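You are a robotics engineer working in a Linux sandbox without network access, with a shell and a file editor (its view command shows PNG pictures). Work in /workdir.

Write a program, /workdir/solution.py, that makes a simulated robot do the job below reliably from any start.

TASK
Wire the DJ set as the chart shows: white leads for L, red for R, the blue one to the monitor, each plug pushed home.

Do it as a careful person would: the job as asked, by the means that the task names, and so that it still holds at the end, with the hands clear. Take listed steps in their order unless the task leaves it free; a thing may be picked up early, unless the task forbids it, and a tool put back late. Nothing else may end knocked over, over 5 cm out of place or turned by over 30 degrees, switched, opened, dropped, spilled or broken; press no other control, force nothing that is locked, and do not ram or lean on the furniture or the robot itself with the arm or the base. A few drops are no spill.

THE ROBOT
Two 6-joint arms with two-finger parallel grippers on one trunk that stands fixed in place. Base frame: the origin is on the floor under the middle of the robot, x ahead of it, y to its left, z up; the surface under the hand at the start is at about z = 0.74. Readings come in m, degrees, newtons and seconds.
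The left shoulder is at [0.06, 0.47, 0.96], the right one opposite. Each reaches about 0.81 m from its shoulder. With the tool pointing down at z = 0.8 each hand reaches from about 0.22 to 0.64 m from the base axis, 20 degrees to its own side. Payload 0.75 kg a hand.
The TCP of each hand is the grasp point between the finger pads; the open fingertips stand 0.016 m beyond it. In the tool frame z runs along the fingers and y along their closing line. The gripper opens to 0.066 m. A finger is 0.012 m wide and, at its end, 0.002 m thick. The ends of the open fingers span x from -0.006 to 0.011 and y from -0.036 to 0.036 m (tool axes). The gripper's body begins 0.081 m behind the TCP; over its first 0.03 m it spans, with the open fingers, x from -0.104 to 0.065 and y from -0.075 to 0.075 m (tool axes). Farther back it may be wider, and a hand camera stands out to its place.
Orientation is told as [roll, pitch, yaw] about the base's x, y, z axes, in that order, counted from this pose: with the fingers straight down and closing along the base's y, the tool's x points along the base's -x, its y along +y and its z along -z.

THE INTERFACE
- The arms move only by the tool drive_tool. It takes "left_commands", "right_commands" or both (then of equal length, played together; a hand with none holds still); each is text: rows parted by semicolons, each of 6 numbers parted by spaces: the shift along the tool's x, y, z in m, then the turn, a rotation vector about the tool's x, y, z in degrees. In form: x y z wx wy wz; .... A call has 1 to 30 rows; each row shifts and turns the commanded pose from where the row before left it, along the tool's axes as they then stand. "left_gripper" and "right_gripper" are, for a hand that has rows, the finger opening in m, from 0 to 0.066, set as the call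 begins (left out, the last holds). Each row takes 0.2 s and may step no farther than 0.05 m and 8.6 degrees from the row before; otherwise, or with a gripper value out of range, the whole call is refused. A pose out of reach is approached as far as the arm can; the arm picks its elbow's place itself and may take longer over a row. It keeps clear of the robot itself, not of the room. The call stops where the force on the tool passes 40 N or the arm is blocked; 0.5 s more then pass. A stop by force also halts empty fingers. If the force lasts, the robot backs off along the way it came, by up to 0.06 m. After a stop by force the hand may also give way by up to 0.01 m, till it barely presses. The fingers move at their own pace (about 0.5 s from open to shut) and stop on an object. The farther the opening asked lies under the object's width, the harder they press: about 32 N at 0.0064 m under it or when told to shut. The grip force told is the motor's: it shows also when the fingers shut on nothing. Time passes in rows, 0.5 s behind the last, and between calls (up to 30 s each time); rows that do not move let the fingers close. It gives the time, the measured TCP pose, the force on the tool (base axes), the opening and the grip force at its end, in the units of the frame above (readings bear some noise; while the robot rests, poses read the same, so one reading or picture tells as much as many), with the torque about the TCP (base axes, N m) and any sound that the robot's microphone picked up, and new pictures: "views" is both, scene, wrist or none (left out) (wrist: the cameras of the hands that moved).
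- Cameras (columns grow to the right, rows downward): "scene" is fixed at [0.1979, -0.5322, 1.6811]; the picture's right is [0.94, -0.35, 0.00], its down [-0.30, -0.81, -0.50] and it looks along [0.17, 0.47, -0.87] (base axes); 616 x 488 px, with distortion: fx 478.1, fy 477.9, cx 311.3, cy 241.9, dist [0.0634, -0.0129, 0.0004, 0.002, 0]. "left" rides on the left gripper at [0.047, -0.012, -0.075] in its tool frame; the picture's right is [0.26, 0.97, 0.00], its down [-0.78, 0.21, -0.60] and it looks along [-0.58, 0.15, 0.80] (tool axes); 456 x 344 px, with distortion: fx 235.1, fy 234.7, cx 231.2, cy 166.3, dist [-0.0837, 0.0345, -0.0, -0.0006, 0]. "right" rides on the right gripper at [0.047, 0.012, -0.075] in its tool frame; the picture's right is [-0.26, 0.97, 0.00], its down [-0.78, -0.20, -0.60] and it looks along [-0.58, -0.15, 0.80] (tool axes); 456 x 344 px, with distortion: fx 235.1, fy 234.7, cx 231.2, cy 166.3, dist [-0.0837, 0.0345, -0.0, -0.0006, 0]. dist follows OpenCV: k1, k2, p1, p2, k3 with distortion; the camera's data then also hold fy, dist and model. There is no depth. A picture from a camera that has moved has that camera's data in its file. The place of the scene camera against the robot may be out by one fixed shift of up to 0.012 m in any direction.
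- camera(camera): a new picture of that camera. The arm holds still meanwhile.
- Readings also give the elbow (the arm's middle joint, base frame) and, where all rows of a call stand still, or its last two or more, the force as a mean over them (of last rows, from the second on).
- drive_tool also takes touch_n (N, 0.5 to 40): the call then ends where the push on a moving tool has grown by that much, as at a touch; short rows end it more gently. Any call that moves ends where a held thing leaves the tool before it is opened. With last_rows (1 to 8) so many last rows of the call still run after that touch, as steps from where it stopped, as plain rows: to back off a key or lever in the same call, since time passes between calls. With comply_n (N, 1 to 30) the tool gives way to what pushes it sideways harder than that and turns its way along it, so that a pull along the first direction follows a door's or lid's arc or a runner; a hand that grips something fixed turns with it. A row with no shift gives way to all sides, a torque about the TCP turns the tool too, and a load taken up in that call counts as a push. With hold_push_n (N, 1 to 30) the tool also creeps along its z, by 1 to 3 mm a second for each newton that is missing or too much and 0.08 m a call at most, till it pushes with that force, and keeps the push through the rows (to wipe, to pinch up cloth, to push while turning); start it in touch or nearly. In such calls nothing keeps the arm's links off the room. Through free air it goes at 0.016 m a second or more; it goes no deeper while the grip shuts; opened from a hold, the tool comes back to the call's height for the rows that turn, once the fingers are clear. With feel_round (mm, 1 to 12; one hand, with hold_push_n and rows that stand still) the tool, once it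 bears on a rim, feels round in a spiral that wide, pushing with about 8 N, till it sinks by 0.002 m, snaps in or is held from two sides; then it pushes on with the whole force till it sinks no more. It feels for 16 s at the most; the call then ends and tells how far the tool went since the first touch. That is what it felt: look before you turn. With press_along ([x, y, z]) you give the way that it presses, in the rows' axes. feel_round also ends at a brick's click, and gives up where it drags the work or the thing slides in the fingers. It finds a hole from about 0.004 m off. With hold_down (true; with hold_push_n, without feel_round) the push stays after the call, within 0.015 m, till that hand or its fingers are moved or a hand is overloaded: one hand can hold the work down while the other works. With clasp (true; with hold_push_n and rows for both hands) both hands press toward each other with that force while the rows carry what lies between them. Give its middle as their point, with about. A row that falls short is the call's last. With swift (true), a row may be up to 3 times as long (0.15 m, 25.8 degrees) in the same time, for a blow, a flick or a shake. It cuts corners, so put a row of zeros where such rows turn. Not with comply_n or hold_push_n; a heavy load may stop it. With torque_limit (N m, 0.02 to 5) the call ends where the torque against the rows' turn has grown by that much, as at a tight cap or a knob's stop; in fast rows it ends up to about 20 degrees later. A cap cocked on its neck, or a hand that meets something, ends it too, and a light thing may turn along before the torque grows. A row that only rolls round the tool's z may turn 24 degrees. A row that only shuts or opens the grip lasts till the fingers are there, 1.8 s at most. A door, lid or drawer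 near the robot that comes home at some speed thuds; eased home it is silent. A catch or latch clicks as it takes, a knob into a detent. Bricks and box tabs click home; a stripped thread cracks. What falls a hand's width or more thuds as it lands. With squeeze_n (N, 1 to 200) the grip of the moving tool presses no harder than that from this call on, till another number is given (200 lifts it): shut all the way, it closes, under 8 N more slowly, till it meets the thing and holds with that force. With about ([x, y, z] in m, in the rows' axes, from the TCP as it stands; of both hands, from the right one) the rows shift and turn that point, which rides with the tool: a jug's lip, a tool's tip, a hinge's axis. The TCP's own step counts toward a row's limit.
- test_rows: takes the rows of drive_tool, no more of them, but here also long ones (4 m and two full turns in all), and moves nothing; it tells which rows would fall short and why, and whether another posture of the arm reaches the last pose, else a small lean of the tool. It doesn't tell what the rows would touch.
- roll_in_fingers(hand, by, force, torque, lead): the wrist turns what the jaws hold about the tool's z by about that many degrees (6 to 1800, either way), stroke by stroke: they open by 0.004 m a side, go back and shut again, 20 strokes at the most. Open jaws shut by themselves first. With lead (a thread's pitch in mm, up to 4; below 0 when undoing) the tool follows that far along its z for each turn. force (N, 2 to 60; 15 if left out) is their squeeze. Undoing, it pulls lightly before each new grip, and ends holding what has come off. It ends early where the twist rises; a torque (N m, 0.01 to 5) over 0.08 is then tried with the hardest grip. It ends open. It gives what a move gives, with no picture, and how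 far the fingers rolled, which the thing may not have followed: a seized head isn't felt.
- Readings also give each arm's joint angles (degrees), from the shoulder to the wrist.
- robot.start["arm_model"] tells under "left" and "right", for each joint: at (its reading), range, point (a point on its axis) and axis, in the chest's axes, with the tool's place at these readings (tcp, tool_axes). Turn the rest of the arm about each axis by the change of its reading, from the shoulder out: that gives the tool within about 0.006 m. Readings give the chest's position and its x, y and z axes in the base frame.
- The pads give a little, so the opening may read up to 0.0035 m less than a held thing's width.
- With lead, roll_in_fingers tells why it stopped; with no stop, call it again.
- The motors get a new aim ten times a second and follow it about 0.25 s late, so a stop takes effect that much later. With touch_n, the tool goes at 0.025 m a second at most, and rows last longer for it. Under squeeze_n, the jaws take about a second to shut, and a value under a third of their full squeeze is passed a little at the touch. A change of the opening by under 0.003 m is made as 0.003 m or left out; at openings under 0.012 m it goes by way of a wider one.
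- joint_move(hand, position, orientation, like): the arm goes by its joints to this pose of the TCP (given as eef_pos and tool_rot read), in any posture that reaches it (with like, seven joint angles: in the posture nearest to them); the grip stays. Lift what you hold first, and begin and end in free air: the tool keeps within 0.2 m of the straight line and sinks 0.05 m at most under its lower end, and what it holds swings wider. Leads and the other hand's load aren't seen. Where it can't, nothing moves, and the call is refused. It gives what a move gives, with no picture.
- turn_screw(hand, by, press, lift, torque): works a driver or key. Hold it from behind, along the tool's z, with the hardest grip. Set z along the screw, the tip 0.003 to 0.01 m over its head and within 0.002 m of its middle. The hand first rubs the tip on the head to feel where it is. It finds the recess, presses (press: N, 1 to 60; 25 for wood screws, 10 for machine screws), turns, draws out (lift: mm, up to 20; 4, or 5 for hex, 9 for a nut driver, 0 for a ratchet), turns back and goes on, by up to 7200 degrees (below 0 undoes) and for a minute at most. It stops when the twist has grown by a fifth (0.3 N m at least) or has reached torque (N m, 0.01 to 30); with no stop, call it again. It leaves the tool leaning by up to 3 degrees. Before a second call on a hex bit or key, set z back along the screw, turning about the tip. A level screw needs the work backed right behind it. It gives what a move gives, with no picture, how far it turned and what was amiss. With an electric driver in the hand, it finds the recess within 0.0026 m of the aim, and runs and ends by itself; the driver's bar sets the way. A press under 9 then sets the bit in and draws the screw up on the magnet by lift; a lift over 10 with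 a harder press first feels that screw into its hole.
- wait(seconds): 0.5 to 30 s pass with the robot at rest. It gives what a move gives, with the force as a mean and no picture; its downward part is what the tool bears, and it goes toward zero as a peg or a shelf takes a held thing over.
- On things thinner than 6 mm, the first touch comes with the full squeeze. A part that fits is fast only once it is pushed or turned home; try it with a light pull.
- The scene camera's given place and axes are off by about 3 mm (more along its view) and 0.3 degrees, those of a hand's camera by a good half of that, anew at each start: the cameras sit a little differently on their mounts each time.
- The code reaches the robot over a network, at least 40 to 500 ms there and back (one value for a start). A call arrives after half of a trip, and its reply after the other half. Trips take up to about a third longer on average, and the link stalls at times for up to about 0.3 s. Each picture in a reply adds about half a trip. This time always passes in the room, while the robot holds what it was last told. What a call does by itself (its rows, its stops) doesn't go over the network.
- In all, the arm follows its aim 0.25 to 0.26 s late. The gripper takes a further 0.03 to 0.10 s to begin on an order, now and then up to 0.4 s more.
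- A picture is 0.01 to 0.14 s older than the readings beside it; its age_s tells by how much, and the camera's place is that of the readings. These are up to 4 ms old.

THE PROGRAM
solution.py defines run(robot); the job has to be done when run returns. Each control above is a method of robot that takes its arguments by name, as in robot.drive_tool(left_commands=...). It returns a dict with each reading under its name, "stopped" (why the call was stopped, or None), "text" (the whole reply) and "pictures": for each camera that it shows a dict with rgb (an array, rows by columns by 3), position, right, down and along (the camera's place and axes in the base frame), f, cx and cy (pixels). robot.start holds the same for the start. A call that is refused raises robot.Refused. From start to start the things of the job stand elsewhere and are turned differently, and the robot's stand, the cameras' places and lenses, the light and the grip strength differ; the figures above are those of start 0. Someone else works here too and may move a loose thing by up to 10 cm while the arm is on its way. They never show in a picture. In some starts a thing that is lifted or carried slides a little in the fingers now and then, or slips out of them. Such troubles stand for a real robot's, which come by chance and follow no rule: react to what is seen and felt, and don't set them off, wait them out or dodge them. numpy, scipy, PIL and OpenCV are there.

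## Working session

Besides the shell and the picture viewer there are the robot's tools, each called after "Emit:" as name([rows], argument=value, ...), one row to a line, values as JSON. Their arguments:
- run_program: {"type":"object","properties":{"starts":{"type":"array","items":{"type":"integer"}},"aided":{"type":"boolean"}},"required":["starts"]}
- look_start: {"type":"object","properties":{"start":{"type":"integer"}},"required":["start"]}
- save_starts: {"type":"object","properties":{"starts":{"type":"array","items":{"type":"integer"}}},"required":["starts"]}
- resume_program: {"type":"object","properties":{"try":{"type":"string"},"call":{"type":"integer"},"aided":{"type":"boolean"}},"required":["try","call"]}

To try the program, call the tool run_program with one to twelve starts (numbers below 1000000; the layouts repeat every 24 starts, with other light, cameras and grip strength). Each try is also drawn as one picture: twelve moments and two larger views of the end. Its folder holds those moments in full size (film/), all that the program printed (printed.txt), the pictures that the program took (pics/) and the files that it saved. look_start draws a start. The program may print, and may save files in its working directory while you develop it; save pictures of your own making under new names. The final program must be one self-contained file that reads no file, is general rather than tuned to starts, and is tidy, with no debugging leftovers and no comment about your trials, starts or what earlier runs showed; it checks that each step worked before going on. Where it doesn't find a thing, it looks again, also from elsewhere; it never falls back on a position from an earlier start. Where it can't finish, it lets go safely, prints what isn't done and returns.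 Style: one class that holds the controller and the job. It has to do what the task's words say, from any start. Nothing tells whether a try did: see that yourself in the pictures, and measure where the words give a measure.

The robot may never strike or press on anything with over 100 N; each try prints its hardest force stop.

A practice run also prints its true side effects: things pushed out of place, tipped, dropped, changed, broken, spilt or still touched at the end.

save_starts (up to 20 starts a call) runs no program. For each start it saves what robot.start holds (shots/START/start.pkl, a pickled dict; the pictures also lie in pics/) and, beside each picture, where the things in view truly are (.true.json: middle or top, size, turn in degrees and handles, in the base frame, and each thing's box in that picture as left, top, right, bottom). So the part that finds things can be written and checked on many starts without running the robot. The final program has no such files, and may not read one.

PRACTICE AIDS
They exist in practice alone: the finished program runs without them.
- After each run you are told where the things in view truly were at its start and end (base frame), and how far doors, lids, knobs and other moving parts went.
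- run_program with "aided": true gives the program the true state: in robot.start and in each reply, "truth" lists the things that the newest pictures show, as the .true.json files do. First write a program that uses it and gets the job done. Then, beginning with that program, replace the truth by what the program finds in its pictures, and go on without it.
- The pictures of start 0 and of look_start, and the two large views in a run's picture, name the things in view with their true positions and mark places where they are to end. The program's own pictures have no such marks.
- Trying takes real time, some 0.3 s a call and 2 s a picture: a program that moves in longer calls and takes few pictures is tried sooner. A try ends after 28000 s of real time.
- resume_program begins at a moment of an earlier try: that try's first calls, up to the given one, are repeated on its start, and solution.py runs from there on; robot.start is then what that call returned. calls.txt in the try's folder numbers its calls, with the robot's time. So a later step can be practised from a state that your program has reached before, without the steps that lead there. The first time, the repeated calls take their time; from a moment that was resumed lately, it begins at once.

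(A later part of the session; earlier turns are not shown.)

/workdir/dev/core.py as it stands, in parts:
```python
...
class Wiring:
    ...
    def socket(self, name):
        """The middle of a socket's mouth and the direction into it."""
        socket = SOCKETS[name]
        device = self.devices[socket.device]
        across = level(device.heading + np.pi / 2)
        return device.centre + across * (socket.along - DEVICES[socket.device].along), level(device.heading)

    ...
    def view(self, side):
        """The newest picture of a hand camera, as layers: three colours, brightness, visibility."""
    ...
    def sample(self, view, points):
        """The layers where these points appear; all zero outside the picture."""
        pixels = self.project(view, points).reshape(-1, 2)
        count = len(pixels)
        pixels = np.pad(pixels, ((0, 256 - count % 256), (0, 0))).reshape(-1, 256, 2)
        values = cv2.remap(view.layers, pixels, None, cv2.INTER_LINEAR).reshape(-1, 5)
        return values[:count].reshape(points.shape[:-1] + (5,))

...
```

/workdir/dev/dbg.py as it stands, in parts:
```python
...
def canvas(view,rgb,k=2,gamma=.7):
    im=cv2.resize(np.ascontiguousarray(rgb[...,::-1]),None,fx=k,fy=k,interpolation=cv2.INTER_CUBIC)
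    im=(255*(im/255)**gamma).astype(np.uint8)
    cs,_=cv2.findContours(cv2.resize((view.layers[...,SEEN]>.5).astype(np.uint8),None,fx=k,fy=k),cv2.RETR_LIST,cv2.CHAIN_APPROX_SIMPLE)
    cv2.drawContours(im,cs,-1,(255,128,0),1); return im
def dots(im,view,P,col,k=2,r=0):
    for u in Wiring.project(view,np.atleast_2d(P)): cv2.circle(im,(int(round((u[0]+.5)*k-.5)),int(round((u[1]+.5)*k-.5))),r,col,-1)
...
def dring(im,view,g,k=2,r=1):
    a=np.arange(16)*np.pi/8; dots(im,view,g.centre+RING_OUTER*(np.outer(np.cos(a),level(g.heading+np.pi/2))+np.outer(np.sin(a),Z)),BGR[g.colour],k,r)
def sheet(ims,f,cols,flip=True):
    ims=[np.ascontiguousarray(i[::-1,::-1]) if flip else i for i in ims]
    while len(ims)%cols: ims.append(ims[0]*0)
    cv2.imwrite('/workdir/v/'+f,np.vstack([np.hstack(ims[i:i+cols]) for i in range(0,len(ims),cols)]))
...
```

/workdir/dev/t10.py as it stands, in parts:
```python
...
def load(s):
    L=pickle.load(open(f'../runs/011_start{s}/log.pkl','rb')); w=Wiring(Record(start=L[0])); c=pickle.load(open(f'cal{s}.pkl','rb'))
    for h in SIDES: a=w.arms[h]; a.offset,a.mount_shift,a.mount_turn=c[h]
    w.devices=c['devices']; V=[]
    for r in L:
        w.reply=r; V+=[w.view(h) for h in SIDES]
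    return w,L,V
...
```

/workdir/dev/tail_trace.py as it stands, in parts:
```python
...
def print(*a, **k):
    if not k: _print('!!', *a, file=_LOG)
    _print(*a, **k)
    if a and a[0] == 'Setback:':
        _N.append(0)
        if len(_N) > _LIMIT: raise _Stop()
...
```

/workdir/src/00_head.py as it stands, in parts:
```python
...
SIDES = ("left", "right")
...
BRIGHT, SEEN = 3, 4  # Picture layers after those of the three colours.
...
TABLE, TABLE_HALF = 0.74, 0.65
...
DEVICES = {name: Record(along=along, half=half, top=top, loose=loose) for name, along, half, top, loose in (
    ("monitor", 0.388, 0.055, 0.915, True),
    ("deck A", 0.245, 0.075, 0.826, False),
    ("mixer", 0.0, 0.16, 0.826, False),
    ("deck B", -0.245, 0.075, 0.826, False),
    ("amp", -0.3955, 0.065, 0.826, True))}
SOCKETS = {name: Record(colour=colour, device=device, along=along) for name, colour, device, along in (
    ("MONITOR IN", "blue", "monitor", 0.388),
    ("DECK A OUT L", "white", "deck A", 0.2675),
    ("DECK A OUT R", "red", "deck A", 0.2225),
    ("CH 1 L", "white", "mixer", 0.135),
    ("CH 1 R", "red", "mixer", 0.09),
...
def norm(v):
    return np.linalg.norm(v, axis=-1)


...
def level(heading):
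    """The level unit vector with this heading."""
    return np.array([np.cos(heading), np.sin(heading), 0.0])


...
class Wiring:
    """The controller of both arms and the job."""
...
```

```bash
cd /workdir/src; cat 60_insert.py 70_job.py; cd ../dev; cat tail_trace.py rec.py dbg.py build.py
```

```text
    # ---- Plugging in ----

    def at_socket(self, held, name, gap, roll):
        """The tool's pose that holds a plug on a socket's axis, with this gap between tip and face."""
        mouth, inward = self.socket(name)
        return self.holding(held, mouth - inward * (gap + PIN_TIP), heading_of(inward), roll)

    def plan_push(self, side, held, name):
        """The easiest roll for pushing a held plug home."""
        options = [Record(roll=roll * DEG, cost=abs(roll) / 160,
                          poses=[self.at_socket(held, name, gap, roll * DEG) for gap in (HOME, 0.025)])
                   for roll in range(-35, 36, 7)]
        state, self.state[name] = self.state[name], "empty"
        best = self.easiest(side, options, 0.02)
        self.state[name] = state
        return best

    @staticmethod
    def usual_hold(tilt, along=GRIP_AT):
        """How a plug lies in fingers that have this tilt to it."""
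        axis = np.array([-np.cos(tilt), 0.0, np.sin(tilt)])
        return Record(centre=PAD - axis * along, axis=axis)

    def tip_offset(self, side, name):
        """The gap between the held plug's tip and a socket's face, and the tip's miss of its axis."""
        (centre, axis), (mouth, inward) = self.in_hand(side), self.socket(name)
        offset = centre + axis * PIN_TIP - mouth
        return -offset @ inward, offset - inward * (offset @ inward)

    def line_up(self, side, name):
        """Bring the held plug's tip just before a socket, by sight; the roll that was chosen.

        The first looks are from a little aside, so that the ring shows between the fingers.
        """
        held = self.arms[side].held
        place, rotation = self.at_socket(held, name, 0.07, self.plan_push(side, held, name).roll)
        self.travel(side, place + rotation @ Y * -0.011 * OUTWARD[side], rotation, look=True)
        views = [self.view(side)]
        self.measure_held(views[0])
        if not self.locate(name, views):
            self.devices[SOCKETS[name].device].missing = name
            raise RuntimeError("the socket %s is not seen" % name)
        plan = self.plan_push(side, held, name)
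        if plan.ease < -1.85:
            raise RuntimeError("this grip does not reach %s" % name)
        for gap, aside in ((0.03, 0.007), (0.011, 0.0)):
            place, rotation = self.at_socket(held, name, gap, plan.roll)
            place = place + rotation @ (np.cross(Y, held.axis) * 0.7 - Y * OUTWARD[side]) * aside
            self.move({side: [(place - self.socket(name)[1] * 0.008, rotation), (place, rotation)]}, 0.008, look=True)
            views.append(self.view(side))
            self.measure_held(views[-1])
            mouth, inward = self.socket(name)
            if not self.refine(name, views, mouth, heading_of(inward)):
                raise RuntimeError("the socket %s was lost from sight" % name)
        for gaps in ([0.003], [0.009, 0.003], [0.009, 0.003]):
            self.move({side: [self.at_socket(held, name, gap, plan.roll) for gap in gaps]}, 0.003)
            if norm(self.tip_offset(side, name)[1]) < 0.001:
                break
        return plan.roll

    def enter(self, side, name, roll):
        """Put the pin into the hole before it, feeling for that if need be."""
        arm = self.arms[side]
        self.feel(side, [self.at_socket(arm.held, name, -0.009, roll)], 0.002, touch_n=9)
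        if self.tip_offset(side, name)[0] > -0.004:
            arm.command = self.joints(side)
            self.send({side: [arm.command] * 3}, hold_push_n=10, feel_round=4, press_along=arm.held.axis.tolist())
            self.check_grip(side)
            if self.tip_offset(side, name)[0] > -0.004:
                self.move({side: [self.at_socket(arm.held, name, 0.02, roll)]}, 0.005)
                return False
        return True

    def push(self, side, name, roll, force):
        """Push along a socket's axis: each joint is bent by just the share of the force that it bears."""
        arm, inward = self.arms[side], self.socket(name)[1]
        place, rotation = self.at_socket(arm.held, name, self.tip_offset(side, name)[0] - 0.003, roll)
        q, load = self.solve(side, place, rotation), force * (inward - 0.05 * Z)
        jacobian = self.forward(side, q + arm.offset, True)
        bend = jacobian.T @ np.r_[load, np.cross(rotation @ arm.held.centre, load)] / STIFFNESS
        sliding = np.clip(np.linalg.solve(jacobian, np.r_[inward, 0, 0, 0]) / 0.5, -1, 1)
        sag, play = self.slack(side, q)
        command = q + sag + play * sliding + bend
        self.send({side: list(np.linspace(arm.command, command, 4)[1:]) + [command] * 2})
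        self.check_grip(side)

    def push_home(self, side, name, roll):
        """Push the held plug ever harder until it snaps; follow it if its device gives way."""
        self.snapped, force, looked = False, 5.0, HOME
        for _ in range(30):
            before = self.tip_offset(side, name)[0]
            self.push(side, name, roll, force)
            gap = self.tip_offset(side, name)[0]
            if self.snapped or self.reply["stopped"] or force > 33:
                break
            if gap < looked - 0.003:
                self.reply = {**self.reply, "pictures": self.robot.camera(camera=side)["pictures"]}
                view, (mouth, inward) = self.view(side), self.socket(name)
                self.measure_held(view)
                self.refine(name, [view], mouth + inward * (HOME + 0.006 - gap), heading_of(inward))
                looked = min(HOME, self.tip_offset(side, name)[0])
            if before - gap < 0.002:
                force += 5
        q = self.joints(side)
        self.send({side: list(np.linspace(self.arms[side].command, q + self.slack(side, q)[0], 3)[1:])})

    def inspect(self, name, view):
        """The gap of the plug that a view shows in a socket, or None."""
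        (mouth, inward), colour = self.socket(name), SOCKETS[name].colour
        fits = [self.fit_plug(view, colour, mouth - inward * (gap + PIN_TIP), inward, Z,
                              (0.005, 0.002, 0.001, 3 * DEG, 2 * DEG)) for gap in HOME + np.arange(4) * 0.006]
        best = max(fits, key=lambda fit: fit.share)
        return (mouth - best.centre) @ inward - PIN_TIP if best.share > 0.4 else None

    def finish(self, side, name, roll):
        """Push a plug home, let go of it and note how it sits."""
        self.push_home(side, name, roll)
        (centre, _), inward = self.in_hand(side), self.socket(name)[1]
        if self.snapped:
            self.devices[SOCKETS[name].device].centre += inward * ((centre - self.socket(name)[0]) @ inward + BODY_HALF)
        self.state[name] = "home" if self.snapped else "in"
        self.release(side, look=True)
        self.inspect(name, self.view(side))

    def plug_in(self, side, name):
        for _ in range(3):
            roll = self.line_up(side, name)
            if self.enter(side, name, roll):
                return self.finish(side, name, roll)
        raise RuntimeError("the pin did not go into %s" % name)

    # ---- The job ----

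    def prepare(self):
        """Calibrate the arms and find the devices and the plugs."""
        for side in SIDES:
            self.anchor(side)
        views = self.tour(CALIBRATION_TOUR) + self.tour(SURVEYS[0])
        for stations in SURVEYS[1:]:
            if self.calibrate(views) and all([self.locate(outer, views) for outer, _ in CHART[::2]]):
                break
            views += self.tour(stations)
        else:
            if not self.calibrate(views):
                raise RuntimeError("the row of devices was not found")
        self.overview = views[2 * len(CALIBRATION_TOUR):]
        self.note(views)

    def plan(self, plug, name, sides=SIDES):
        """The arm and tilt with which a plug is most easily both taken and pushed home."""
        plans = []
        for side, degrees in itertools.product(sides, (12, 18, 24, 30, 36)):
            grasp = self.plan_grasp(side, plug, [degrees * DEG], 20)
            if grasp.ease > 0:
                grasp.ease = min(grasp.ease, self.plan_push(side, self.usual_hold(grasp.tilt), name).ease)
                grasp.ease *= 1 - abs(degrees - 22) / 80 if grasp.ease > 0 else 1
            plans.append(grasp)
        return max(plans, key=lambda plan: plan.ease)

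    def rivals(self, plug):
        """The plugs that may be at the other end of a loose lead."""
        return [p for p in self.plugs if p.colour == plug.colour and p is not plug and p.socket is None]

    def choose(self):
        """The next plug, its socket and the plan: open leads first, then from the devices outward."""
        tasks, middle = [], self.devices["mixer"].centre[1]
        for plug in self.plugs:
            if plug.seen and plug.socket:
                tasks.append((1.0, plug, plug.socket, SIDES))
            elif plug.seen:
                end = np.sign(plug.centre[1] - middle)
                sides = SIDES if len(self.rivals(plug)) == 1 else [s for s in SIDES if OUTWARD[s] == end]
                for outer, inner in CHART:
                    if SOCKETS[outer].colour == plug.colour and self.state[outer] == self.state[inner] == "empty":
                        long, facing = abs(SOCKETS[outer].along) > 0.3, SOCKETS[outer].along * end > 0
                        worth = plug.centre[0] + 0.1 * (middle - plug.centre[1]) * -end - 0.3 * long
                        if facing or long:
                            tasks.append((worth - 0.05 * (not facing), plug, outer if facing else inner, sides))
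        best = None
        for worth, plug, name, sides in sorted(tasks, key=lambda task: -task[0]):
            if best and worth + 0.1 < best.worth:
                break
            plan = self.plan(plug, name, sides)
            plan.plug, plan.name = plug, name
            plan.worth = worth + (0.1 * plan.ease if plan.ease > 0 else -0.1) - 0.12 * plug.failures
            if not best or plan.worth > best.worth:
                best = plan
        return best

    def relay(self, plug, name):
        """Bring a plug that can't go straight to its socket to a better place on the table."""
        tilts = np.array([0, 10, 20, 30, 40]) * DEG
        grasp = max((self.plan_grasp(side, plug, tilts, 35) for side in SIDES), key=lambda g: g.ease)
        if grasp.ease < -1.9:
            raise RuntimeError("a %s plug is out of reach" % plug.colour)
        self.pick(grasp.side, plug, grasp.tilt, 35)
        self.lay_down(grasp.side, name)

    def other_end(self, side, plug):
        """Draw the held plug's lead along the table and return the plug that follows."""
        rivals, mixer = self.rivals(plug), self.devices["mixer"].centre
        if len(rivals) == 1:
            return rivals[0]
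        before = [p.centre for p in rivals]
        x = np.clip(self.in_hand(side)[0][0], 0.3, mixer[0] - 0.13)
        for height, stations in ((0.81, SURVEYS[0][1:]), (0.95, SURVEYS[1][1:])):
            end = np.array([x, mixer[1] + OUTWARD[side] * 0.53, height])
            options = [Record(cost=abs(degrees - 75) / 200 + abs(roll) / 200,
                              poses=[self.holding(self.arms[side].held, end, degrees * DEG * OUTWARD[side], roll * DEG)])
                       for degrees in (30, 45, 60, 75) for roll in (-20, 0, 20)]
            self.travel(side, *self.easiest(side, options, 0.014).poses[0])
            self.note(self.tour(stations, [OTHER[side]]), [plug.colour])
            self.check_grip(side)
            drawn = [p for p, was in zip(rivals, before) if p.seen and (was is None or norm(p.centre - was) > 0.03)
                     and -0.07 < norm(p.centre - self.in_hand(side)[0]) - LEAD_LENGTH < 0.03]
            if len(drawn) == 1:
                return drawn[0]
        raise RuntimeError("the other end of a %s lead was not made out" % plug.colour)

    def connect(self, plan):
        """Take a plug to its socket and mark its lead's other plug for the matching one."""
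        plug, side = plan.plug, plan.side
        if plan.ease < 0:
            return self.relay(plug, plan.name)
        self.pick(side, plug, plan.tilt, 20)
        partner = None if plug.socket else self.other_end(side, plug)
        self.plug_in(side, plan.name)
        self.plugs = [p for p in self.plugs if p is not plug]
        if partner:
            partner.socket = MATE[plan.name]

    def let_go(self):
        """Lay down whatever is held, or note where it fell."""
        for side, arm in self.arms.items():
            if arm.held and self.reply[side + "_opening"] > 0.004:
                self.lay_down(side)
            elif arm.held:
                centre, axis = self.in_hand(side)
                plug, arm.held = arm.held.plug, None
                plug.centre, plug.axis, plug.seen = np.r_[centre[:2], TABLE + BODY_RADIUS], axis, False

    def wire(self):
        """Do the job and print what isn't done."""
        self.prepare()
        for _ in range(32):
            plan = self.choose()
            try:
                if plan:
                    self.connect(plan)
            except RuntimeError as setback:
                print("Setback:", setback)
                plan.plug.failures += 1
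                self.let_go()
            if not self.plugs:
                break
            self.survey(thorough=not plan)
        self.move({side: self.way(side, *self.station(side, *SURVEYS[0][0])) for side in SIDES})
        undone = [name for name in SOCKETS if self.state[name] != "home"]
        print("Not done: " + ", ".join(undone) if undone else "All plugs are home.")


def run(robot):
    Wiring(robot).wire()


# ======== development tracer (not part of the program) ========
import copy, inspect as _inspect, pickle, time, traceback, os
_LOG = open('log.txt', 'w', buffering=1); _REC = open('rec.pkl', 'wb'); _W = [None]; _N = [0]
np.set_printoptions(suppress=True, linewidth=250, precision=1)
def _say(*a): print(*a, file=_LOG)
def _mm(v): return np.round(np.asarray(v, float) * 1000, 1)
def _light(w):
    return copy.deepcopy(dict(arms=w.arms, devices=w.devices, state=w.state, plugs=w.plugs))
def _pack(r):
    r = dict(r); r['pictures'] = {k: {**p, 'rgb': cv2.imencode('.png', p['rgb'], [cv2.IMWRITE_PNG_COMPRESSION, 1])[1]} for k, p in r.get('pictures', {}).items()}
    return r
class _Proxy:
    def __init__(s, robot):
        s._r = robot; s.start = robot.start; s.Refused = robot.Refused
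        pickle.dump((0, 'start', None, _pack(robot.start), None), _REC)
    def __getattr__(s, name):
        def call(**kw):
            st = [f.function for f in _inspect.stack(0)[1:] if f.function in vars(Wiring) and f.function not in ('send', 'wire', 'connect')][::-1]
            r = getattr(s._r, name)(**kw); _N[0] += 1
            hs = [h for h in SIDES if h + '_commands' in kw] or [kw.get('hand', kw.get('camera', 'left'))]
            _say(f"#{_N[0]} t{r.get('clock')} {'>'.join(st)}", *[f"{h[0]}{_mm(r[h+'_eef_pos'])} F{np.round(r[h+'_wrist_force']).astype(int)} o{r[h+'_opening']*1000:.1f}" for h in hs if h + '_eef_pos' in r],
                 'PIC' * bool(r.get('pictures')), 'HEARD ' + str(r['heard']) if r.get('heard') else '', 'STOP ' + r['stopped'][:170] if r.get('stopped') else '',
                 *[l[:200] for l in r['text'].split('\n') if (':' not in l[:45] or 'short' in l and 'stopped' not in l) and 'joints allow' not in l])
            pickle.dump((_N[0], '>'.join(st), kw, _pack(r), _light(_W[0])), _REC); _REC.flush()
            return r
        return call
def _wrap(name, after):
    f = getattr(Wiring, name)
    def g(self, *a, **k):
        out = f(self, *a, **k)
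        try: after(self, out, *a, **k)
        except Exception: _say('trace error', name, traceback.format_exc(limit=1))
        return out
    setattr(Wiring, name, g)
def _moved(w, out, goals, *a, **k):
    for h, poses in goals.items():
        p, R = w.pose(h); e = p - poses[-1][0]; r = turn_of(R @ poses[-1][1].T) / DEG
        if norm(e) > .004 or norm(r) > 1.5 or os.environ.get('ALLERR'): _say('     err', h[0], _mm(e), r, 'sag', w.arms[h].sag / DEG, 'play', w.arms[h].play / DEG)
_wrap('move', _moved)
_wrap('calibrate', lambda w, o, v: _say('  CAL', o, *[w.arms[h].offset / DEG for h in SIDES], *[_mm(w.arms[h].mount_shift) for h in SIDES], _mm(w.devices['mixer'].centre) if w.devices else ''))
_wrap('note', lambda w, o, v, c=COLOURS: _say('  NOTE', ' '.join((f"{p.colour[0]}{p.centre[0]*1000:.0f},{p.centre[1]*1000:.0f},{heading_of(p.axis)/DEG:.0f}" if p.centre is not None else p.colour[0]) + '?' * (not p.seen) + '*' * bool(p.socket) for p in w.plugs if p.colour in c)))
_wrap('choose', lambda w, p: _say('== CHOOSE', *([p.name, p.side, p.plug.colour, _mm(p.plug.centre), 'ease %.2f tilt %.0f roll %.0f' % (p.ease, p.tilt / DEG, p.roll / DEG)] if p else [None])))
_wrap('free_spot', lambda w, o, *a: _say('  spot', _mm(o[:2]), o[2]))
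def _held(w, o, v):
    h = w.arms[v.side].held; _say('  held', o, _mm(h.centre), 'tilt %.1f yaw %.1f' % (np.arctan2(h.axis[2], -h.axis[0]) / DEG, h.axis[1] / DEG), 'tip', _mm(h.centre + h.axis * PIN_TIP), 'share %.2f' % _W[1])
_wrap('measure_held', _held)
_W.append(0); _W.append(0)
def _fp(w, o, *a, **k): _W[1] = o.share
_wrap('fit_plug', _fp)
def _fr(w, o, *a, **k): _W[2] = o.share
_wrap('fit_ring', _fr)
_wrap('refine', lambda w, o, n, v, *a: _say('  ring', n, o, _mm(w.socket(n)[0]), '%.1f' % (heading_of(w.socket(n)[1]) / DEG), 'share %.2f' % _W[2], len(v)))
def _tip(w, o, side, name, *a):
    if w.arms[side].held:
        g, m = w.tip_offset(side, name); _say('  tip gap', _mm(g), 'miss', _mm(m), *(['force', a[1]] if len(a) > 1 else ['->', o]))
for _n in ('line_up', 'enter', 'push'): _wrap(_n, _tip)
_wrap('inspect', lambda w, o, n, v: _say('== RESULT', n, w.state[n], 'gap', None if o is None else _mm(o)))
_wrap('other_end', lambda w, o, *a: _say('  partner', None if o.centre is None else _mm(o.centre)))
def _lg(w, o): _say('  let go')
_wrap('let_go', _lg)
_print = print
def print(*a, **k):
    if not k: _print('!!', *a, file=_LOG)
    _print(*a, **k)
    if a and a[0] == 'Setback:':
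        _N.append(0)
        if len(_N) > _LIMIT: raise _Stop()
class _Stop(BaseException): pass
_LIMIT = 3
def run(robot):
    w = _W[0] = Wiring(_Proxy(robot))
    try: w.wire()
    except _Stop: _print('stopped', sum(v == 'home' for v in w.state.values()), 'home')
    except Exception:
        _say(traceback.format_exc()); raise
from dbg import *
def recs(run,want=None):
    f=open(f'/workdir/runs/{run}/rec.pkl','rb'); out={}
    while True:
        try: n,st,kw,r,state=pickle.load(f)
        except Exception: break
        if n==0 or want is None or want(n,st,r): out[n]=Record(n=n,st=st,kw=kw,r=r,state=state)
    return out
def unpack(r): return {**r,'pictures':{k:{**p,'rgb':cv2.imdecode(p['rgb'],-1)} for k,p in r.get('pictures',{}).items()}}
def at(R,n):
    import copy
    w=Wiring(Record(start=unpack(R[0].r))); w.reply=unpack(R[n].r); vars(w).update(copy.deepcopy(R[n].state))
    if 'left_eef_pos' not in w.reply: w.reply={**R[max(k for k in R if k<n and 'left_eef_pos' in R[k].r)].r,**w.reply}
    return w
def rgb(w,h): return w.reply['pictures'][h]['rgb']
from core import *
import pickle,time
np.set_printoptions(suppress=True,linewidth=220,precision=2)
BGR=dict(white=(0,255,255),red=(0,255,0),blue=(255,0,255))
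def canvas(view,rgb,k=2,gamma=.7):
    im=cv2.resize(np.ascontiguousarray(rgb[...,::-1]),None,fx=k,fy=k,interpolation=cv2.INTER_CUBIC)
    im=(255*(im/255)**gamma).astype(np.uint8)
    cs,_=cv2.findContours(cv2.resize((view.layers[...,SEEN]>.5).astype(np.uint8),None,fx=k,fy=k),cv2.RETR_LIST,cv2.CHAIN_APPROX_SIMPLE)
    cv2.drawContours(im,cs,-1,(255,128,0),1); return im
def dots(im,view,P,col,k=2,r=0):
    for u in Wiring.project(view,np.atleast_2d(P)): cv2.circle(im,(int(round((u[0]+.5)*k-.5)),int(round((u[1]+.5)*k-.5))),r,col,-1)
def dplug(im,view,p,k=2,r=1): dots(im,view,Wiring.plug_outline(p.centre,p.axis,view.place,p.colour)[0],BGR[p.colour],k,r)
def dring(im,view,g,k=2,r=1):
    a=np.arange(16)*np.pi/8; dots(im,view,g.centre+RING_OUTER*(np.outer(np.cos(a),level(g.heading+np.pi/2))+np.outer(np.sin(a),Z)),BGR[g.colour],k,r)
def sheet(ims,f,cols,flip=True):
    ims=[np.ascontiguousarray(i[::-1,::-1]) if flip else i for i in ims]
    while len(ims)%cols: ims.append(ims[0]*0)
    cv2.imwrite('/workdir/v/'+f,np.vstack([np.hstack(ims[i:i+cols]) for i in range(0,len(ims),cols)]))
def true_plugs(log):
    T={}
    for r in log:
        th=r.get('truth',[]); ends=[np.array(k) for t in th if t['name'].endswith('lead') for k in t['corners']]
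        for t in th:
            if 'plug' in t['name']:
                c=np.array(t['centre']); e=min(ends,key=lambda k:abs(norm(k-c)-.036)) if ends else None
                if e is not None and abs(norm(e-c)-.036)<.003: T[tuple(c)]=Record(colour=t['name'].split()[0],centre=c-.0095*unit(c-e),axis=unit(c-e))
    return list(T.values())
def sview(p): 
    return Record(place=np.array(p['position']),axes=np.column_stack([p[k] for k in('right','down','along')]),dist=p['dist'],focal=np.array([p['f'],p['fy']]),middle=np.array([p['cx'],p['cy']]))
import glob,sys
src=''.join(open(f).read() for f in sorted(glob.glob('/workdir/src/[0-9]*.py')))
open('/workdir/dev/core.py','w').write(src)
tail=open(sys.argv[1]).read() if len(sys.argv)>1 else ''
open('/workdir/solution.py','w').write(src+tail)
```

```bash
cd /workdir/runs; ls; cut -c1-200 013_start2/log.txt | sed -n 14,140p
```

```text
003_start12
004_start0
005_start0
005_start1
005_start12
005_start18
006_start0
006_start3
007_start0
008_start0
009_start0
010_start0
011_start11
011_start12
011_start16
011_start18
011_start19
011_start2
011_start23
011_start3
011_start6
011_start8
012_start0
013_start0
013_start1
013_start2
013_start5
  ring DECK B OUT L True [ 525.2 -249.9  783.1] 0.5 share 1.00 4
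  ring AMP IN L True [ 525.  -400.1  783.8] 0.7 share 1.00 4
  ring MONITOR IN True [517.4 365.2 783.4] 0.3 share 1.00 3
  NOTE b318,-342,-90 w373,-334,-92 r248,-335,-89 w310,328,85 r231,213,92 b392,195,63 w367,212,87 r409,371,85 w435,-427,-88 r347,-170,-92 w259,-218,-95 r437,274,93 w489,112,81 r479,-270,-97
== CHOOSE DECK B OUT R right red [ 479.  -270.4  746.7] ease 0.80 tilt 18 roll 10
#12 t67.3 pick>travel>move l[233.4 415.  998. ] F[ 5 -2  0] o65.9   
#13 t72.2 pick>travel>move r[ 470.2 -245.   826.4] F[-5 -4  2] o39.9 PIC  
  NOTE r248,-335,-89 r231,213,92 r409,371,85 r347,-170,-92 r437,274,93 r479,-271,-96
  spot [-5. 26.] False
#14 t74.1 pick>move r[ 477.2 -266.9  785.9] F[ 0 -1  2] o26.0 PIC  
#15 t76.2 pick>feel r[ 481.6 -264.9  761.7] F[-3 -2  2] o26.0   
#16 t77.7 pick>grip r[ 482.2 -264.6  761.7] F[-6 -4  2] o12.6   
#17 t79.3 pick>move r[ 471.9 -262.7  816.1] F[ 6  4 -3] o12.6 PIC  
  held True [-0.1  2.1 12.9] tilt 17.4 yaw 0.5 tip [-44.    2.5  26.7] share 0.74
#18 t82.7 other_end>travel>move r[ 393.  -553.5  822.6] F[ 6  1 -2] o12.6   
#19 t84.5 other_end>tour>move l[229.7 254.6 998.2] F[-2  3  0] o65.9 PIC  
#20 t86.5 other_end>tour>move l[ 228.7   92.  1001. ] F[-4  5 -1] o65.9 PIC  
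  NOTE r248,-335,-89 r231,213,92 r409,371,85 r347,-170,-92 r437,274,93? r479,-270,-96
#21 t89.5 other_end>travel>move l[234.5 414.6 997.8] F[ 5 -2  1] o65.9   
#22 t91.6 other_end>travel>move r[ 392.9 -555.2  964.1] F[ 2  0 -4] o12.4   
#23 t93.2 other_end>tour>move l[335.2 332.6 978. ] F[-4  2 -1] o65.9 PIC  
#24 t94.9 other_end>tour>move l[330.4 172.3 980.8] F[-6  4 -2] o65.9 PIC  
#25 t96.9 other_end>tour>move l[298.7  33.5 983. ] F[-5  8 -2] o65.9 PIC  
  NOTE r248,-335,-89 r231,213,92 r408,372,85 r347,-170,-92 r423,-64,98 r479,-270,-96
  partner [423.4 -63.9 745.8]
#26 t100.4 plug_in>line_up>travel>move l[233.7 415.  998.3] F[ 4 -1  2] o65.9   
#27 t103.6 plug_in>line_up>travel>move r[ 407.6 -285.4  796.3] F[1 1 1] o12.6 PIC  
  held True [ 0.1  2.1 12.5] tilt 17.7 yaw -0.6 tip [-43.7   1.7  26.5] share 0.78
  ring DECK B OUT R True [ 529.1 -295.4  781.9] 10.1 share 1.00 1
#28 t106.1 plug_in>line_up>move r[ 452.9 -302.8  789.9] F[-5 -3  1] o12.6 PIC  
  held True [ 0.3  2.  12.2] tilt 17.7 yaw -0.9 tip [-43.5   1.3  26.2] share 0.84
  ring DECK B OUT R True [ 525.  -294.4  783.3] 8.1 share 1.00 2
#29 t107.7 plug_in>line_up>move r[ 468.2 -301.8  796.6] F[-5 -2  0] o12.6 PIC  
  held True [ 0.3  2.1 12. ] tilt 17.7 yaw -0.7 tip [-43.5   1.5  26. ] share 0.84
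  ring DECK B OUT R True [ 524.6 -294.3  783.5] 6.3 share 1.00 3
#30 t109.3 plug_in>line_up>move r[ 473.4 -299.2  796.9] F[-9 -4  2] o12.6   
  tip gap 4.3 miss [-0.   0.   0.3] -> -0.12217304763960307
#31 t111.4 plug_in>enter>feel r[ 480.  -297.8  793.7] F[-1  3  8] o12.6   STOP stopped in row 7 (right hand): the force on the tool changed by as much as was asked; the commanded pose now lies on the 
#32 t128.9 plug_in>enter r[ 486.2 -296.   797.5] F[-15  -9   0] o12.6   
  tip gap -8.6 miss [-0.1  0.9 -0.3] -> True
#33 t130.5 plug_in>finish>push_home>push r[ 495.3 -290.4  799.6] F[-23  -8  -2] o13.2   
  tip gap -18.4 miss [-0.6  5.4  2.2] force 5.0
#34 t132.1 plug_in>finish>push_home>push r[ 503.2 -288.1  800.5] F[-27  -8  -1] o13.2   
  tip gap -26.6 miss [-0.8  6.9  3.2] force 5.0
#35 t133.8 plug_in>finish>push_home>push r[ 513.2 -284.8  801.3] F[-24  -6  -2] o13.0   
  tip gap -37.0 miss [-1.   9.4  4.3] force 5.0
#36 tNone plug_in>finish>push_home PIC   taken
  held True [13.   3.2  8. ] tilt 15.0 yaw -4.0 tip [-31.3   0.1  19.9] share 0.73
  ring DECK B OUT R False [ 524.6 -294.3  783.5] 6.3 share 0.09 1
#37 t135.5 plug_in>finish>push_home>push r[ 515.2 -284.2  801.5] F[-1  1  5] o12.8   STOP stopped in row 4 (right hand): the force on the tool passed its limit at 40 N (the readings are from after the
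  tip gap -25.2 miss [-0.9  8.2  5.4] force 5.0
#38 t136.5 plug_in>finish>push_home r[ 515.2 -284.2  801.6] F[-1  1 -4] o12.8   
#39 t138.0 plug_in>finish>release>grip r[ 514.6 -282.   802.3] F[ 2  3 -4] o25.8   
#40 t139.8 plug_in>finish>release>move r[ 508.4 -276.1  863.9] F[ 7  3 -2] o25.8 PIC  
     err r [ 4.2  1.9 11.5] [ 0.7 -2.2  0.8] sag [-0.1 -0.8 -0.3 -0.  -0.1  0.6] play [0.1 0.9 0.3 0.2 0.3 0.3]
== RESULT DECK B OUT R in gap None
#41 t142.7 survey>tour>move l[234.3 415.4 999. ] F[-2  1 -1] o65.9 r[ 228.9 -105.3 1004.4] F[-4 -6 -2] o65.7 PIC  
     err r [-2.8 -4.6  4.7] [-0.1 -1.6  0.1] sag [-0.3 -0.5 -0.5  0.2  0.1  0.4] play [0.1 1.  0.5 0.3 0.4 0.1]
#42 t144.7 survey>tour>move l[231.3 252.2 997. ] F[-4  4 -1] o65.9 r[ 233.6 -264.6 1003.5] F[3 4 2] o65.7 PIC  
     err r [ 1.3 -2.8  3.3] [-0.  -1.6  0.5] sag [-0.3 -0.3 -0.6  0.4  0.2  0.4] play [0.1 0.9 0.4 0.2 0.3 0.1]
#43 t146.8 survey>tour>move l[229.1  92.6 999.9] F[-3  5 -3] o65.9 r[ 234.5 -427.1 1003. ] F[4 1 0] o65.7 PIC  
     err r [ 3.  -3.7  2. ] [ 0.4 -0.8  0.4] sag [-0.1 -0.2 -0.4  0.5  0.2  0.6] play [0.1 0.9 0.5 0.2 0.4 0.1]
  NOTE b318,-342,-90 w372,-334,-92 r248,-334,-89 w310,328,85 r231,213,92 b392,195,63 w368,212,87 r408,372,84 w436,-431,-87 r347,-169,-92 w259,-217,-96 r411,-61,101* w490,107,72
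== CHOOSE CH 2 R right red [410.9 -61.3 746.7] ease 0.97 tilt 24 roll 0
#44 t152.4 pick>travel>move l[232.6 414.5 996.7] F[ 4 -1  1] o65.9   
#45 t156.8 pick>travel>move r[415.9 -86.9 830.6] F[-5 -4  2] o39.9 PIC  
     err r [ 1.  -1.1  7. ] [ 0.6 -0.8 -0.2] sag [-0.1 -0.  -0.7  0.4  0.4  0.7] play [0.1 1.  0.6 0.1 0.3 0.1]
  NOTE r248,-334,-89 r231,213,92 r408,372,84 r347,-169,-92 r410,-62,102*
  spot [-11.  26.] True
#46 t158.6 pick>move r[413.  -72.  787.8] F[-4 -4  2] o25.8 PIC  
     err r [2.  0.1 5.1] [ 0.2 -0.7  0.2] sag [-0.1  0.2 -0.7  0.5  0.4  0.7] play [0.1 1.1 0.6 0.2 0.3 0.1]
#47 t161.0 pick>feel r[412.7 -70.5 761.3] F[-4 -5  4] o25.8   
#48 t162.2 pick>feel r[412.7 -70.  760. ] F[4 2 9] o25.8   
#49 t163.4 pick>feel r[413.1 -70.  760.3] F[-5 -5  7] o25.6   
#50 t164.9 pick>grip r[413.6 -69.1 760.8] F[-5 -5  6] o12.4   
#51 t167.3 pick>move r[ 425.6 -117.4  819.9] F[ 0  1 -4] o12.4 PIC  
     err r [1.3 1.  4.1] [ 0.2 -0.4  0.3] sag [-0.1  0.3 -0.6  0.6  0.3  0.7] play [0.1 1.  0.6 0.2 0.2 0.1]
  held True [-5.5  0.9 19.2] tilt 19.5 yaw 0.1 tip [-48.9   0.9  34.6] share 0.74
#52 t172.9 plug_in>line_up>travel>move r[ 398.1 -151.9  800.1] F[2 0 2] o12.4 PIC  
  held True [-4.1  1.1 18.5] tilt 15.9 yaw 0.5 tip [-48.3   1.5  31.1] share 0.71
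  ring CH 2 R True [ 529.1 -161.8  782.1] -0.1 share 1.00 1
#53 t175.2 plug_in>line_up>move r[ 445.8 -151.6  795.9] F[-5 -4  2] o12.4 PIC  
  held True [-4.   1.2 18.3] tilt 15.7 yaw 0.3 tip [-48.3   1.4  30.7] share 0.71
  ring CH 2 R True [ 524.9 -161.4  783.6] 0.0 share 1.00 2
#54 t176.8 plug_in>line_up>move r[ 460.  -157.7  802.2] F[-6 -4  0] o12.4 PIC  
  held True [-4.   1.1 18.2] tilt 15.4 yaw 0.6 tip [-48.3   1.6  30.4] share 0.46
  ring CH 2 R True [ 523.4 -161.1  784.2] 0.2 share 1.00 3
#55 t178.5 plug_in>line_up>move r[ 467.2 -158.5  802.8] F[-5 -4  1] o12.4   
  tip gap 3.1 miss [-0.   0.3  0.6] -> -0.12217304763960307
#56 t180.8 plug_in>enter>feel r[ 479.  -159.2  802.4] F[-5 -5  0] o12.4   
  tip gap -8.7 miss [ 0.  -0.4 -0. ] -> True
#57 t182.4 plug_in>finish>push_home>push r[ 482.1 -159.1  802.6] F[-11  -4   0] o12.4   
  tip gap -11.8 miss [ 0.  -0.3 -0. ] force 5.0
#58 t184.1 plug_in>finish>push_home>push r[ 483.2 -159.2  802. ] F[-13  -6   2] o12.4   
  tip gap -12.8 miss [ 0.  -0.4 -0.7] force 5.0
#59 t185.7 plug_in>finish>push_home>push r[ 487.2 -159.6  801.6] F[-13  -2  -2] o12.6   
  tip gap -16.9 miss [ 0.  -0.7 -1.1] force 10.0
#60 t187.3 plug_in>finish>push_home>push r[ 489.7 -159.8  801.3] F[-17  -4   0] o12.6   
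  tip gap -19.3 miss [ 0.  -1.1 -1.7] force 10.0
#61 t188.9 plug_in>finish>push_home>push r[ 490.9 -159.6  801.2] F[-20  -6   2] o12.6   
  tip gap -20.4 miss [ 0. -1. -2.] force 10.0
#62 t190.6 plug_in>finish>push_home>push r[ 493.9 -160.3  800.8] F[-18  -2   0] o12.6   
  tip gap -23.4 miss [ 0.  -1.5 -2.4] force 15.0
#63 t192.2 plug_in>finish>push_home>push r[ 498.1 -160.2  800.7] F[-19  -5  -2] o12.6   
  tip gap -27.7 miss [ 0.  -1.6 -2.3] force 15.0
#64 t193.8 plug_in>finish>push_home>push r[ 501.7 -160.1  800.7] F[-22  -5   0] o12.6  HEARD snap 
  tip gap -31.3 miss [ 0.  -1.5 -2.3] force 15.0
#65 t194.8 plug_in>finish>push_home r[ 501.6 -159.9  800.8] F[-3 -2 -1] o12.6   
#66 t196.3 plug_in>finish>release>grip r[ 501.7 -159.8  801. ] F[-2  0 -1] o25.6   
#67 t198.1 plug_in>finish>release>move r[ 490.8 -153.6  852.9] F[ 6  5 -2] o25.6 PIC  
== RESULT CH 2 R home gap -24.8
#68 t200.8 survey>tour>move l[234.1 415.1 996.4] F[-4  0 -1] o65.9 r[ 228.2 -101.5 1000.7] F[ 0 -1 -4] o65.7 PIC  
#69 t202.8 survey>tour>move l[229.8 253.6 998.7] F[-3  4 -1] o65.9 r[ 233.2 -263.7 1000. ] F[4 4 0] o65.7 PIC  
#70 t204.8 survey>tour>move l[ 229.3   91.8 1002.7] F[-3  6 -2] o65.9 r[ 234.3 -424.8 1001.5] F[6 1 1] o65.7 PIC  
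  NOTE b312,-342,-94 w329,-333,-103 r248,-335,-89 w310,329,85 r231,213,92 b386,196,68 w367,212,87 r409,372,86 w446,-442,-59 r346,-170,-92 w259,-218,-95 w517,31,85
== CHOOSE DECK B OUT L right white [ 446.  -441.6  746.7] ease 0.95 tilt 18 roll 0
#71 t210.7 pick>travel>move l[235.  415.8 996.7] F[ 5 -1  0] o65.9   
#72 t214.2 pick>travel>move r[ 444.5 -417.   825.3] F[-4 -2  2] o39.7 PIC  
     err r [7.9 3.4 0.2] [ 0.9 -0.8  0.1] sag [ 0.   0.3 -0.6  0.7  0.6  0.9] play [0.1 1.  0.7 0.4 0.3 0.2]
  NOTE w329,-333,-103 w310,329,85 w367,212,87 w446,-442,-57 w259,-218,-95 w517,31,85
  spot [-11.  20.] True
#73 t216.0 pick>move r[ 448.1 -431.7  784.5] F[1 1 4] o19.7 PIC  
     err r [ 4.1  0.6 -0.1] [ 0.1 -0.2 -0.3] sag [ 0.   0.1 -0.4  0.6  0.6  0.9] play [0.1 0.9 0.8 0.5 0.3 0.2]
#74 t218.2 pick>feel r[ 450.3 -430.3  760.7] F[-4  0  3] o19.7   
#75 t219.6 pick>grip r[ 450.6 -429.7  760.9] F[-4 -1  2] o12.6   
#76 t222.1 pick>move r[ 427.6 -387.5  817. ] F[-2  0 -5] o12.6 PIC  
     err r [4.2 0.6 0.7] [ 0.5 -0.3 -0.7] sag [ 0.   0.  -0.2  0.5  0.6  1. ] play [0.1 1.  0.7 0.4 0.3 0.2]
```

View /workdir/start0/pics/000_scene.png

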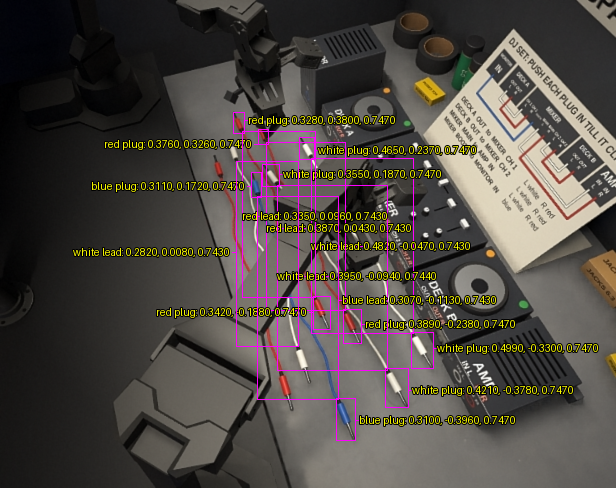

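```bash
cd /workdir/dev; cat t7.py; python3 build.py tail_trace.py; export OMP_NUM_THREADS=1; (time python3 t7.py 2 3 6 8 11 > /tmp/o1.txt 2>&1 &  python3 t7.py 12 16 18 19 23 > /tmp/o2.txt 2>&1; wait); cat /tmp/o1.txt /tmp/o2.txt | cut -c1-260
```

```text
from dbg import *
import sys
for s in sys.argv[1:]:
    L=pickle.load(open(f'../runs/011_start{s}/log.pkl','rb')); w=Wiring(Record(start=L[0])); V=[]
    for r in L:
        w.reply=r; V+=[w.view(h) for h in SIDES]
    adj=w.adjust
    def spy(sg,lm):
        out=adj(sg,lm); w.sightings,(w.places,w.residue)=sg,out; return out
    w.adjust=spy
    t=time.time(); ok=w.calibrate(V); T=true_plugs(L)
    print(s,ok,'res %.2f'%w.residue,'t %.1f'%(time.time()-t),'n',len(w.sightings),'rings',[sum(x[1]==k for x in w.sightings) for k in range(14)],'range ratio %.3f'%np.median([norm(w.places[k]-v.place)/norm(p) for v,k,p,_ in w.sightings if k<14]))
    print('  ',*[(w.arms[h].offset/DEG).round(1) for h in SIDES],*[(w.arms[h].mount_shift*1000).round(1) for h in SIDES])
    t=time.time(); f=[w.locate(n,V) for n in('MONITOR IN','AMP IN L')]; t=time.time()-t
    M=w.devices['mixer'].centre
    E=[min((p-t.centre for t in T),key=norm) for k,p in enumerate(w.places) if k>=14 and sum(x[1]==k for x in w.sightings)>1]; E=np.array([e for e in E if norm(e)<.012])*1000
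    print('  ',f,'%.1f'%t,(M*1000).round(),*[f'{n} {((d.centre-M-Y*DEVICES[n].along)*1000).round()} {d.heading/DEG:.1f}' for n,d in w.devices.items()],'plug err',E.mean(0).round(1),'sd',E.std(0).round(1),len(E))
    pickle.dump({h:(a.offset,a.mount_shift,a.mount_turn) for h,a in w.arms.items()}|{'places':w.places,'devices':w.devices},open(f'cal{s}.pkl','wb'))
2 True res 0.32 t 19.2 n 129 rings [6, 6, 3, 4, 3, 3, 2, 3, 5, 3, 7, 5, 6, 3] range ratio 1.009
   [-0.1  0.5 -0.3 -0.8  2.2  2.3] [-0.2 -0.3  0.6  1.5 -0.2 -0.9] [-1.4  0.7  2.5] [-0.4  0.2  1. ]
   [np.True_, np.True_] 0.4 [521. -27. 783.] monitor [-6.  3.  0.] 0.6 deck A [-1. -0.  0.] 0.0 mixer [0. 0. 0.] 0.0 deck B [1. 0. 0.] 0.0 amp [1. 1. 0.] -0.6 plug err [-4.5  2.3 -0.4] sd [1.  0.5 0.4] 11
3 True res 0.27 t 22.6 n 117 rings [2, 6, 4, 5, 2, 4, 4, 3, 3, 2, 4, 2, 5, 4] range ratio 1.014
   [ 0.1 -0.3  0.8 -0.3 -1.2  1.8] [ 0.6  0.   0.3 -1.6 -0.5 -2.9] [ 0.5  1.1 -0.5] [ 2.   0.6 -1.8]
   [np.True_, np.True_] 0.5 [525.  70. 784.] monitor [ 0.  2. -0.] -0.1 deck A [ 0. -0. -0.] 0.0 mixer [0. 0. 0.] 0.0 deck B [ 0.  0. -0.] 0.0 amp [-33.  -6.  -0.] -7.1 plug err [ 0.3 -0.2 -0.3] sd [0.4 0.5 0.1] 10
6 True res 0.30 t 18.4 n 127 rings [3, 6, 6, 7, 4, 5, 4, 3, 3, 3, 3, 3, 5, 6] range ratio 1.008
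   [ 0.7 -0.1  0.3 -0.7 -0.4 -3. ] [-1.7  0.2 -0.2  2.8  3.5 -0.2] [-1.4  1.2  1.8] [1.4 2.4 0.2]
   [np.True_, np.True_] 0.5 [521.  67. 784.] monitor [3. 2. 0.] -1.0 deck A [ 2. -0.  0.] 0.0 mixer [0. 0. 0.] 0.0 deck B [-2. -0.  0.] 0.0 amp [-4. -1.  1.] -1.1 plug err [-3.3 -2.6 -0.8] sd [2.4 0.6 1.7] 10
8 True res 0.35 t 20.2 n 120 rings [6, 7, 5, 6, 5, 2, 4, 1, 4, 2, 6, 2, 3, 1] range ratio 1.016
   [-0.6  0.3 -0.3  0.3  0.1 -4.3] [ 1.   0.1  0.2 -0.7 -3.4 -1.9] [ 1.8  0.5 -2.2] [-1.4 -0.2  0.5]
   [np.True_, np.True_] 1.3 [529. -27. 784.] monitor [-2.  2.  0.] 0.7 deck A [-1. -0.  0.] 0.0 mixer [0. 0. 0.] 0.0 deck B [2. 0. 0.] 0.0 amp [-21.  -1.   0.] -4.9 plug err [ 5.3  2.5 -0.3] sd [2.4 0.8 0.2] 10
11 True res 0.36 t 24.2 n 132 rings [5, 7, 4, 4, 3, 1, 3, 5, 6, 3, 8, 5, 7, 3] range ratio 1.012
   [ 1.3  0.2  0.2 -1.4 -2.   3.9] [-0.4  0.3 -0.1 -0.6  1.5 -2.7] [ 2.   2.2 -1.5] [-1.8  1.9 -1.1]
   [np.True_, np.True_] 0.5 [523. -34. 784.] monitor [-52.   5.  -0.] 0.6 deck A [ 2. -1.  0.] 0.0 mixer [0. 0. 0.] 0.0 deck B [-1. -0. -0.] 0.0 amp [-3.  0.  0.] -1.3 plug err [-1.  -2.6 -0.3] sd [2.7 1.1 0.1] 12
12 True res 0.48 t 28.7 n 117 rings [0, 5, 4, 4, 4, 2, 3, 3, 5, 3, 8, 4, 5, 2] range ratio 1.008
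   [-2.4  0.6 -0.5  4.2  0.2 -3.1] [ 0.3 -0.1  0.7  1.5 -4.8  2.4] [ 0.2 -1.1 -1.3] [-3.4 -1.1  3.6]
   [np.True_, np.True_] 1.5 [482.  22. 783.] monitor [-50.  21.   1.] 12.5 deck A [-10.   6.  -0.] 0.0 mixer [0. 0. 0.] 0.0 deck B [ 2.  1. -0.] 0.0 amp [3. 2. 0.] -0.5 plug err [ 6.8  1.3 -0.4] sd [3.1 1.5 0.4] 11
16 True res 0.44 t 20.1 n 126 rings [6, 5, 4, 5, 3, 4, 4, 4, 4, 3, 5, 4, 5, 3] range ratio 1.009
   [ 0.8  0.2 -0.3 -2.8 -2.2  0.4] [ 0.8 -0.2  0.3 -1.  -3.6  1. ] [ 0.7 -1.8 -0.7] [ 0.2  1.2 -1.2]
   [np.True_, np.True_] 0.5 [534. -27. 785.] monitor [-38.   5.   0.] 2.4 deck A [ 1. -0.  0.] 0.0 mixer [0. 0. 0.] 0.0 deck B [2. 0. 0.] 0.0 amp [2. 1. 0.] 0.0 plug err [10.5  2.1 -0.2] sd [0.7 0.4 0.3] 10
18 True res 0.42 t 15.5 n 123 rings [3, 5, 5, 6, 5, 4, 3, 4, 5, 4, 4, 3, 5, 5] range ratio 1.022
   [ 0.2 -0.4  0.4  0.  -2.3 -0.5] [ 1.   0.3 -0.3 -3.1 -1.   2.1] [ 1.2  0.3 -0.8] [ 2.1  0.7 -3.3]
   [False, np.True_] 0.4 [580. 119. 785.] monitor [2. 2. 0.] 0.0 deck A [ 1. -0.  0.] 0.0 mixer [0. 0. 0.] 0.0 deck B [-0.  0.  0.] 0.0 amp [-0.  1. -1.] -0.3 plug err [ 6.  -0.4 -0.2] sd [0.8 0.3 0.2] 10
19 True res 0.31 t 27.2 n 126 rings [2, 5, 5, 6, 3, 4, 4, 4, 4, 2, 4, 4, 5, 3] range ratio 1.011
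   [ 1.4  0.7 -0.5 -3.4 -0.9 -1. ] [ 0.2  0.1  0.2 -0.7 -0.8 -2.6] [ 1.3 -0.  -0.9] [ 2.3 -0.8 -3.4]
   [np.True_, np.True_] 0.5 [526.  70. 784.] monitor [-8.  7. -1.] 11.0 deck A [ 1. -0. -0.] 0.0 mixer [0. 0. 0.] 0.0 deck B [ 0. -0.  0.] 0.0 amp [0. 1. 0.] -0.3 plug err [ 1.8 -0.1 -0.9] sd [0.7 0.6 1.4] 10
23 True res 0.34 t 16.2 n 123 rings [0, 3, 5, 6, 5, 6, 4, 3, 4, 2, 5, 2, 5, 4] range ratio 1.020
   [ 1.1 -0.2  0.4 -1.3 -1.9 -2. ] [-0.7  0.3 -0.3  0.4  1.4 -2.9] [-1.1  1.  -1.5] [-0.6  0.5 -0.2]
   [np.True_, np.True_] 0.4 [576. 166. 784.] monitor [-32. -10.   8.] 36.2 deck A [ 1. -0.  0.] 0.0 mixer [0. 0. 0.] 0.0 deck B [-1. -0. -0.] 0.0 amp [-24.  -0.   1.] -4.6 plug err [ 1.4 -3.1 -0.6] sd [1.8 0.6 1. ] 11
real	1m50.515s
user	1m32.916s
sys	0m1.231s
```

```bash
cd /workdir/dev; cat > t11.py <<'E'
from dbg import *
import sys,json,glob
for s in (2,3,6,8,11,12,16,18,19,23):
    L=pickle.load(open(f'../runs/011_start{s}/log.pkl','rb')); out={}
    for i,r in enumerate(L):
        for t in r.get('truth',[]):
            if any(k in t['name'] for k in('monitor','amp','deck','mixer')) and 'lead' not in t['name']: out.setdefault(t['name'],set()).add((tuple(t.get('centre',t.get('top'))),str(t.get('turn',t.get('turn_deg',t.get('yaw'))))))
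    print(s,out)
print([t for t in L[3]['truth'] if 'plug' not in t['name'] and 'lead' not in t['name']][:3])
E
python3 t11.py | cut -c1-600
```

```text
2 {}
3 {}
6 {}
8 {}
11 {}
12 {}
16 {}
18 {}
19 {}
23 {}
[]
```

```bash
cd /workdir; ls shots | head -30; python3 - <<'E'
import json,glob
for s in (2,3,8,11,12,16,19,23):
    for f in glob.glob(f'shots/{s}/**/*scene*.true.json',recursive=True):
        d=json.load(open(f)); d=d if isinstance(d,list) else d.get('things',d)
        print(s,[ (t['name'],t.get('centre',t.get('top')),t.get('turn')) for t in d if 'plug' not in t['name'] and 'lead' not in t['name']])
E
```

```text
0
1
10
11
12
13
14
15
16
17
18
19
2
20
21
22
23
3
4
5
6
7
8
9
2 []
3 []
8 []
11 []
12 []
16 []
19 []
23 []
```

```bash
cd /workdir/dev; cat > t12.py <<'E'
from dbg import *
import sys
ims=[]
for s,name in ((23,'MONITOR IN'),(12,'MONITOR IN'),(18,'MONITOR IN'),(3,'AMP IN L')):
    L=pickle.load(open(f'../runs/011_start{s}/log.pkl','rb')); w=Wiring(Record(start=L[0])); C=pickle.load(open(f'cal{s}.pkl','rb'))
    for h in SIDES: a=w.arms[h]; a.offset,a.mount_shift,a.mount_turn=C[h]
    w.devices=C['devices']; d=w.devices[SOCKETS[name].device]; D=DEVICES[SOCKETS[name].device]; c=[]
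    for r in L:
        w.reply=r
        for h in SIDES:
            v=w.view(h); P=d.centre*[1,1,0]+Z*TABLE+np.outer(np.linspace(-D.half,D.half,12),level(d.heading+np.pi/2))
            c.append((w.sample(v,np.vstack([P,d.centre]))[:,SEEN].mean()-norm(v.place-d.centre),v,r['pictures'][h]['rgb'],P))
    for _,v,im,P in sorted(c,key=lambda x:-x[0])[:3]:
        im=canvas(v,im,1,.6); dots(im,v,P,(0,255,0),1,1); dring(im,v,Record(centre=w.socket(name)[0],heading=d.heading,colour='blue'),1,0); ims.append(im)
sheet(ims,'a.png',3)
E
python3 t12.py
```

```text
(no output)
```

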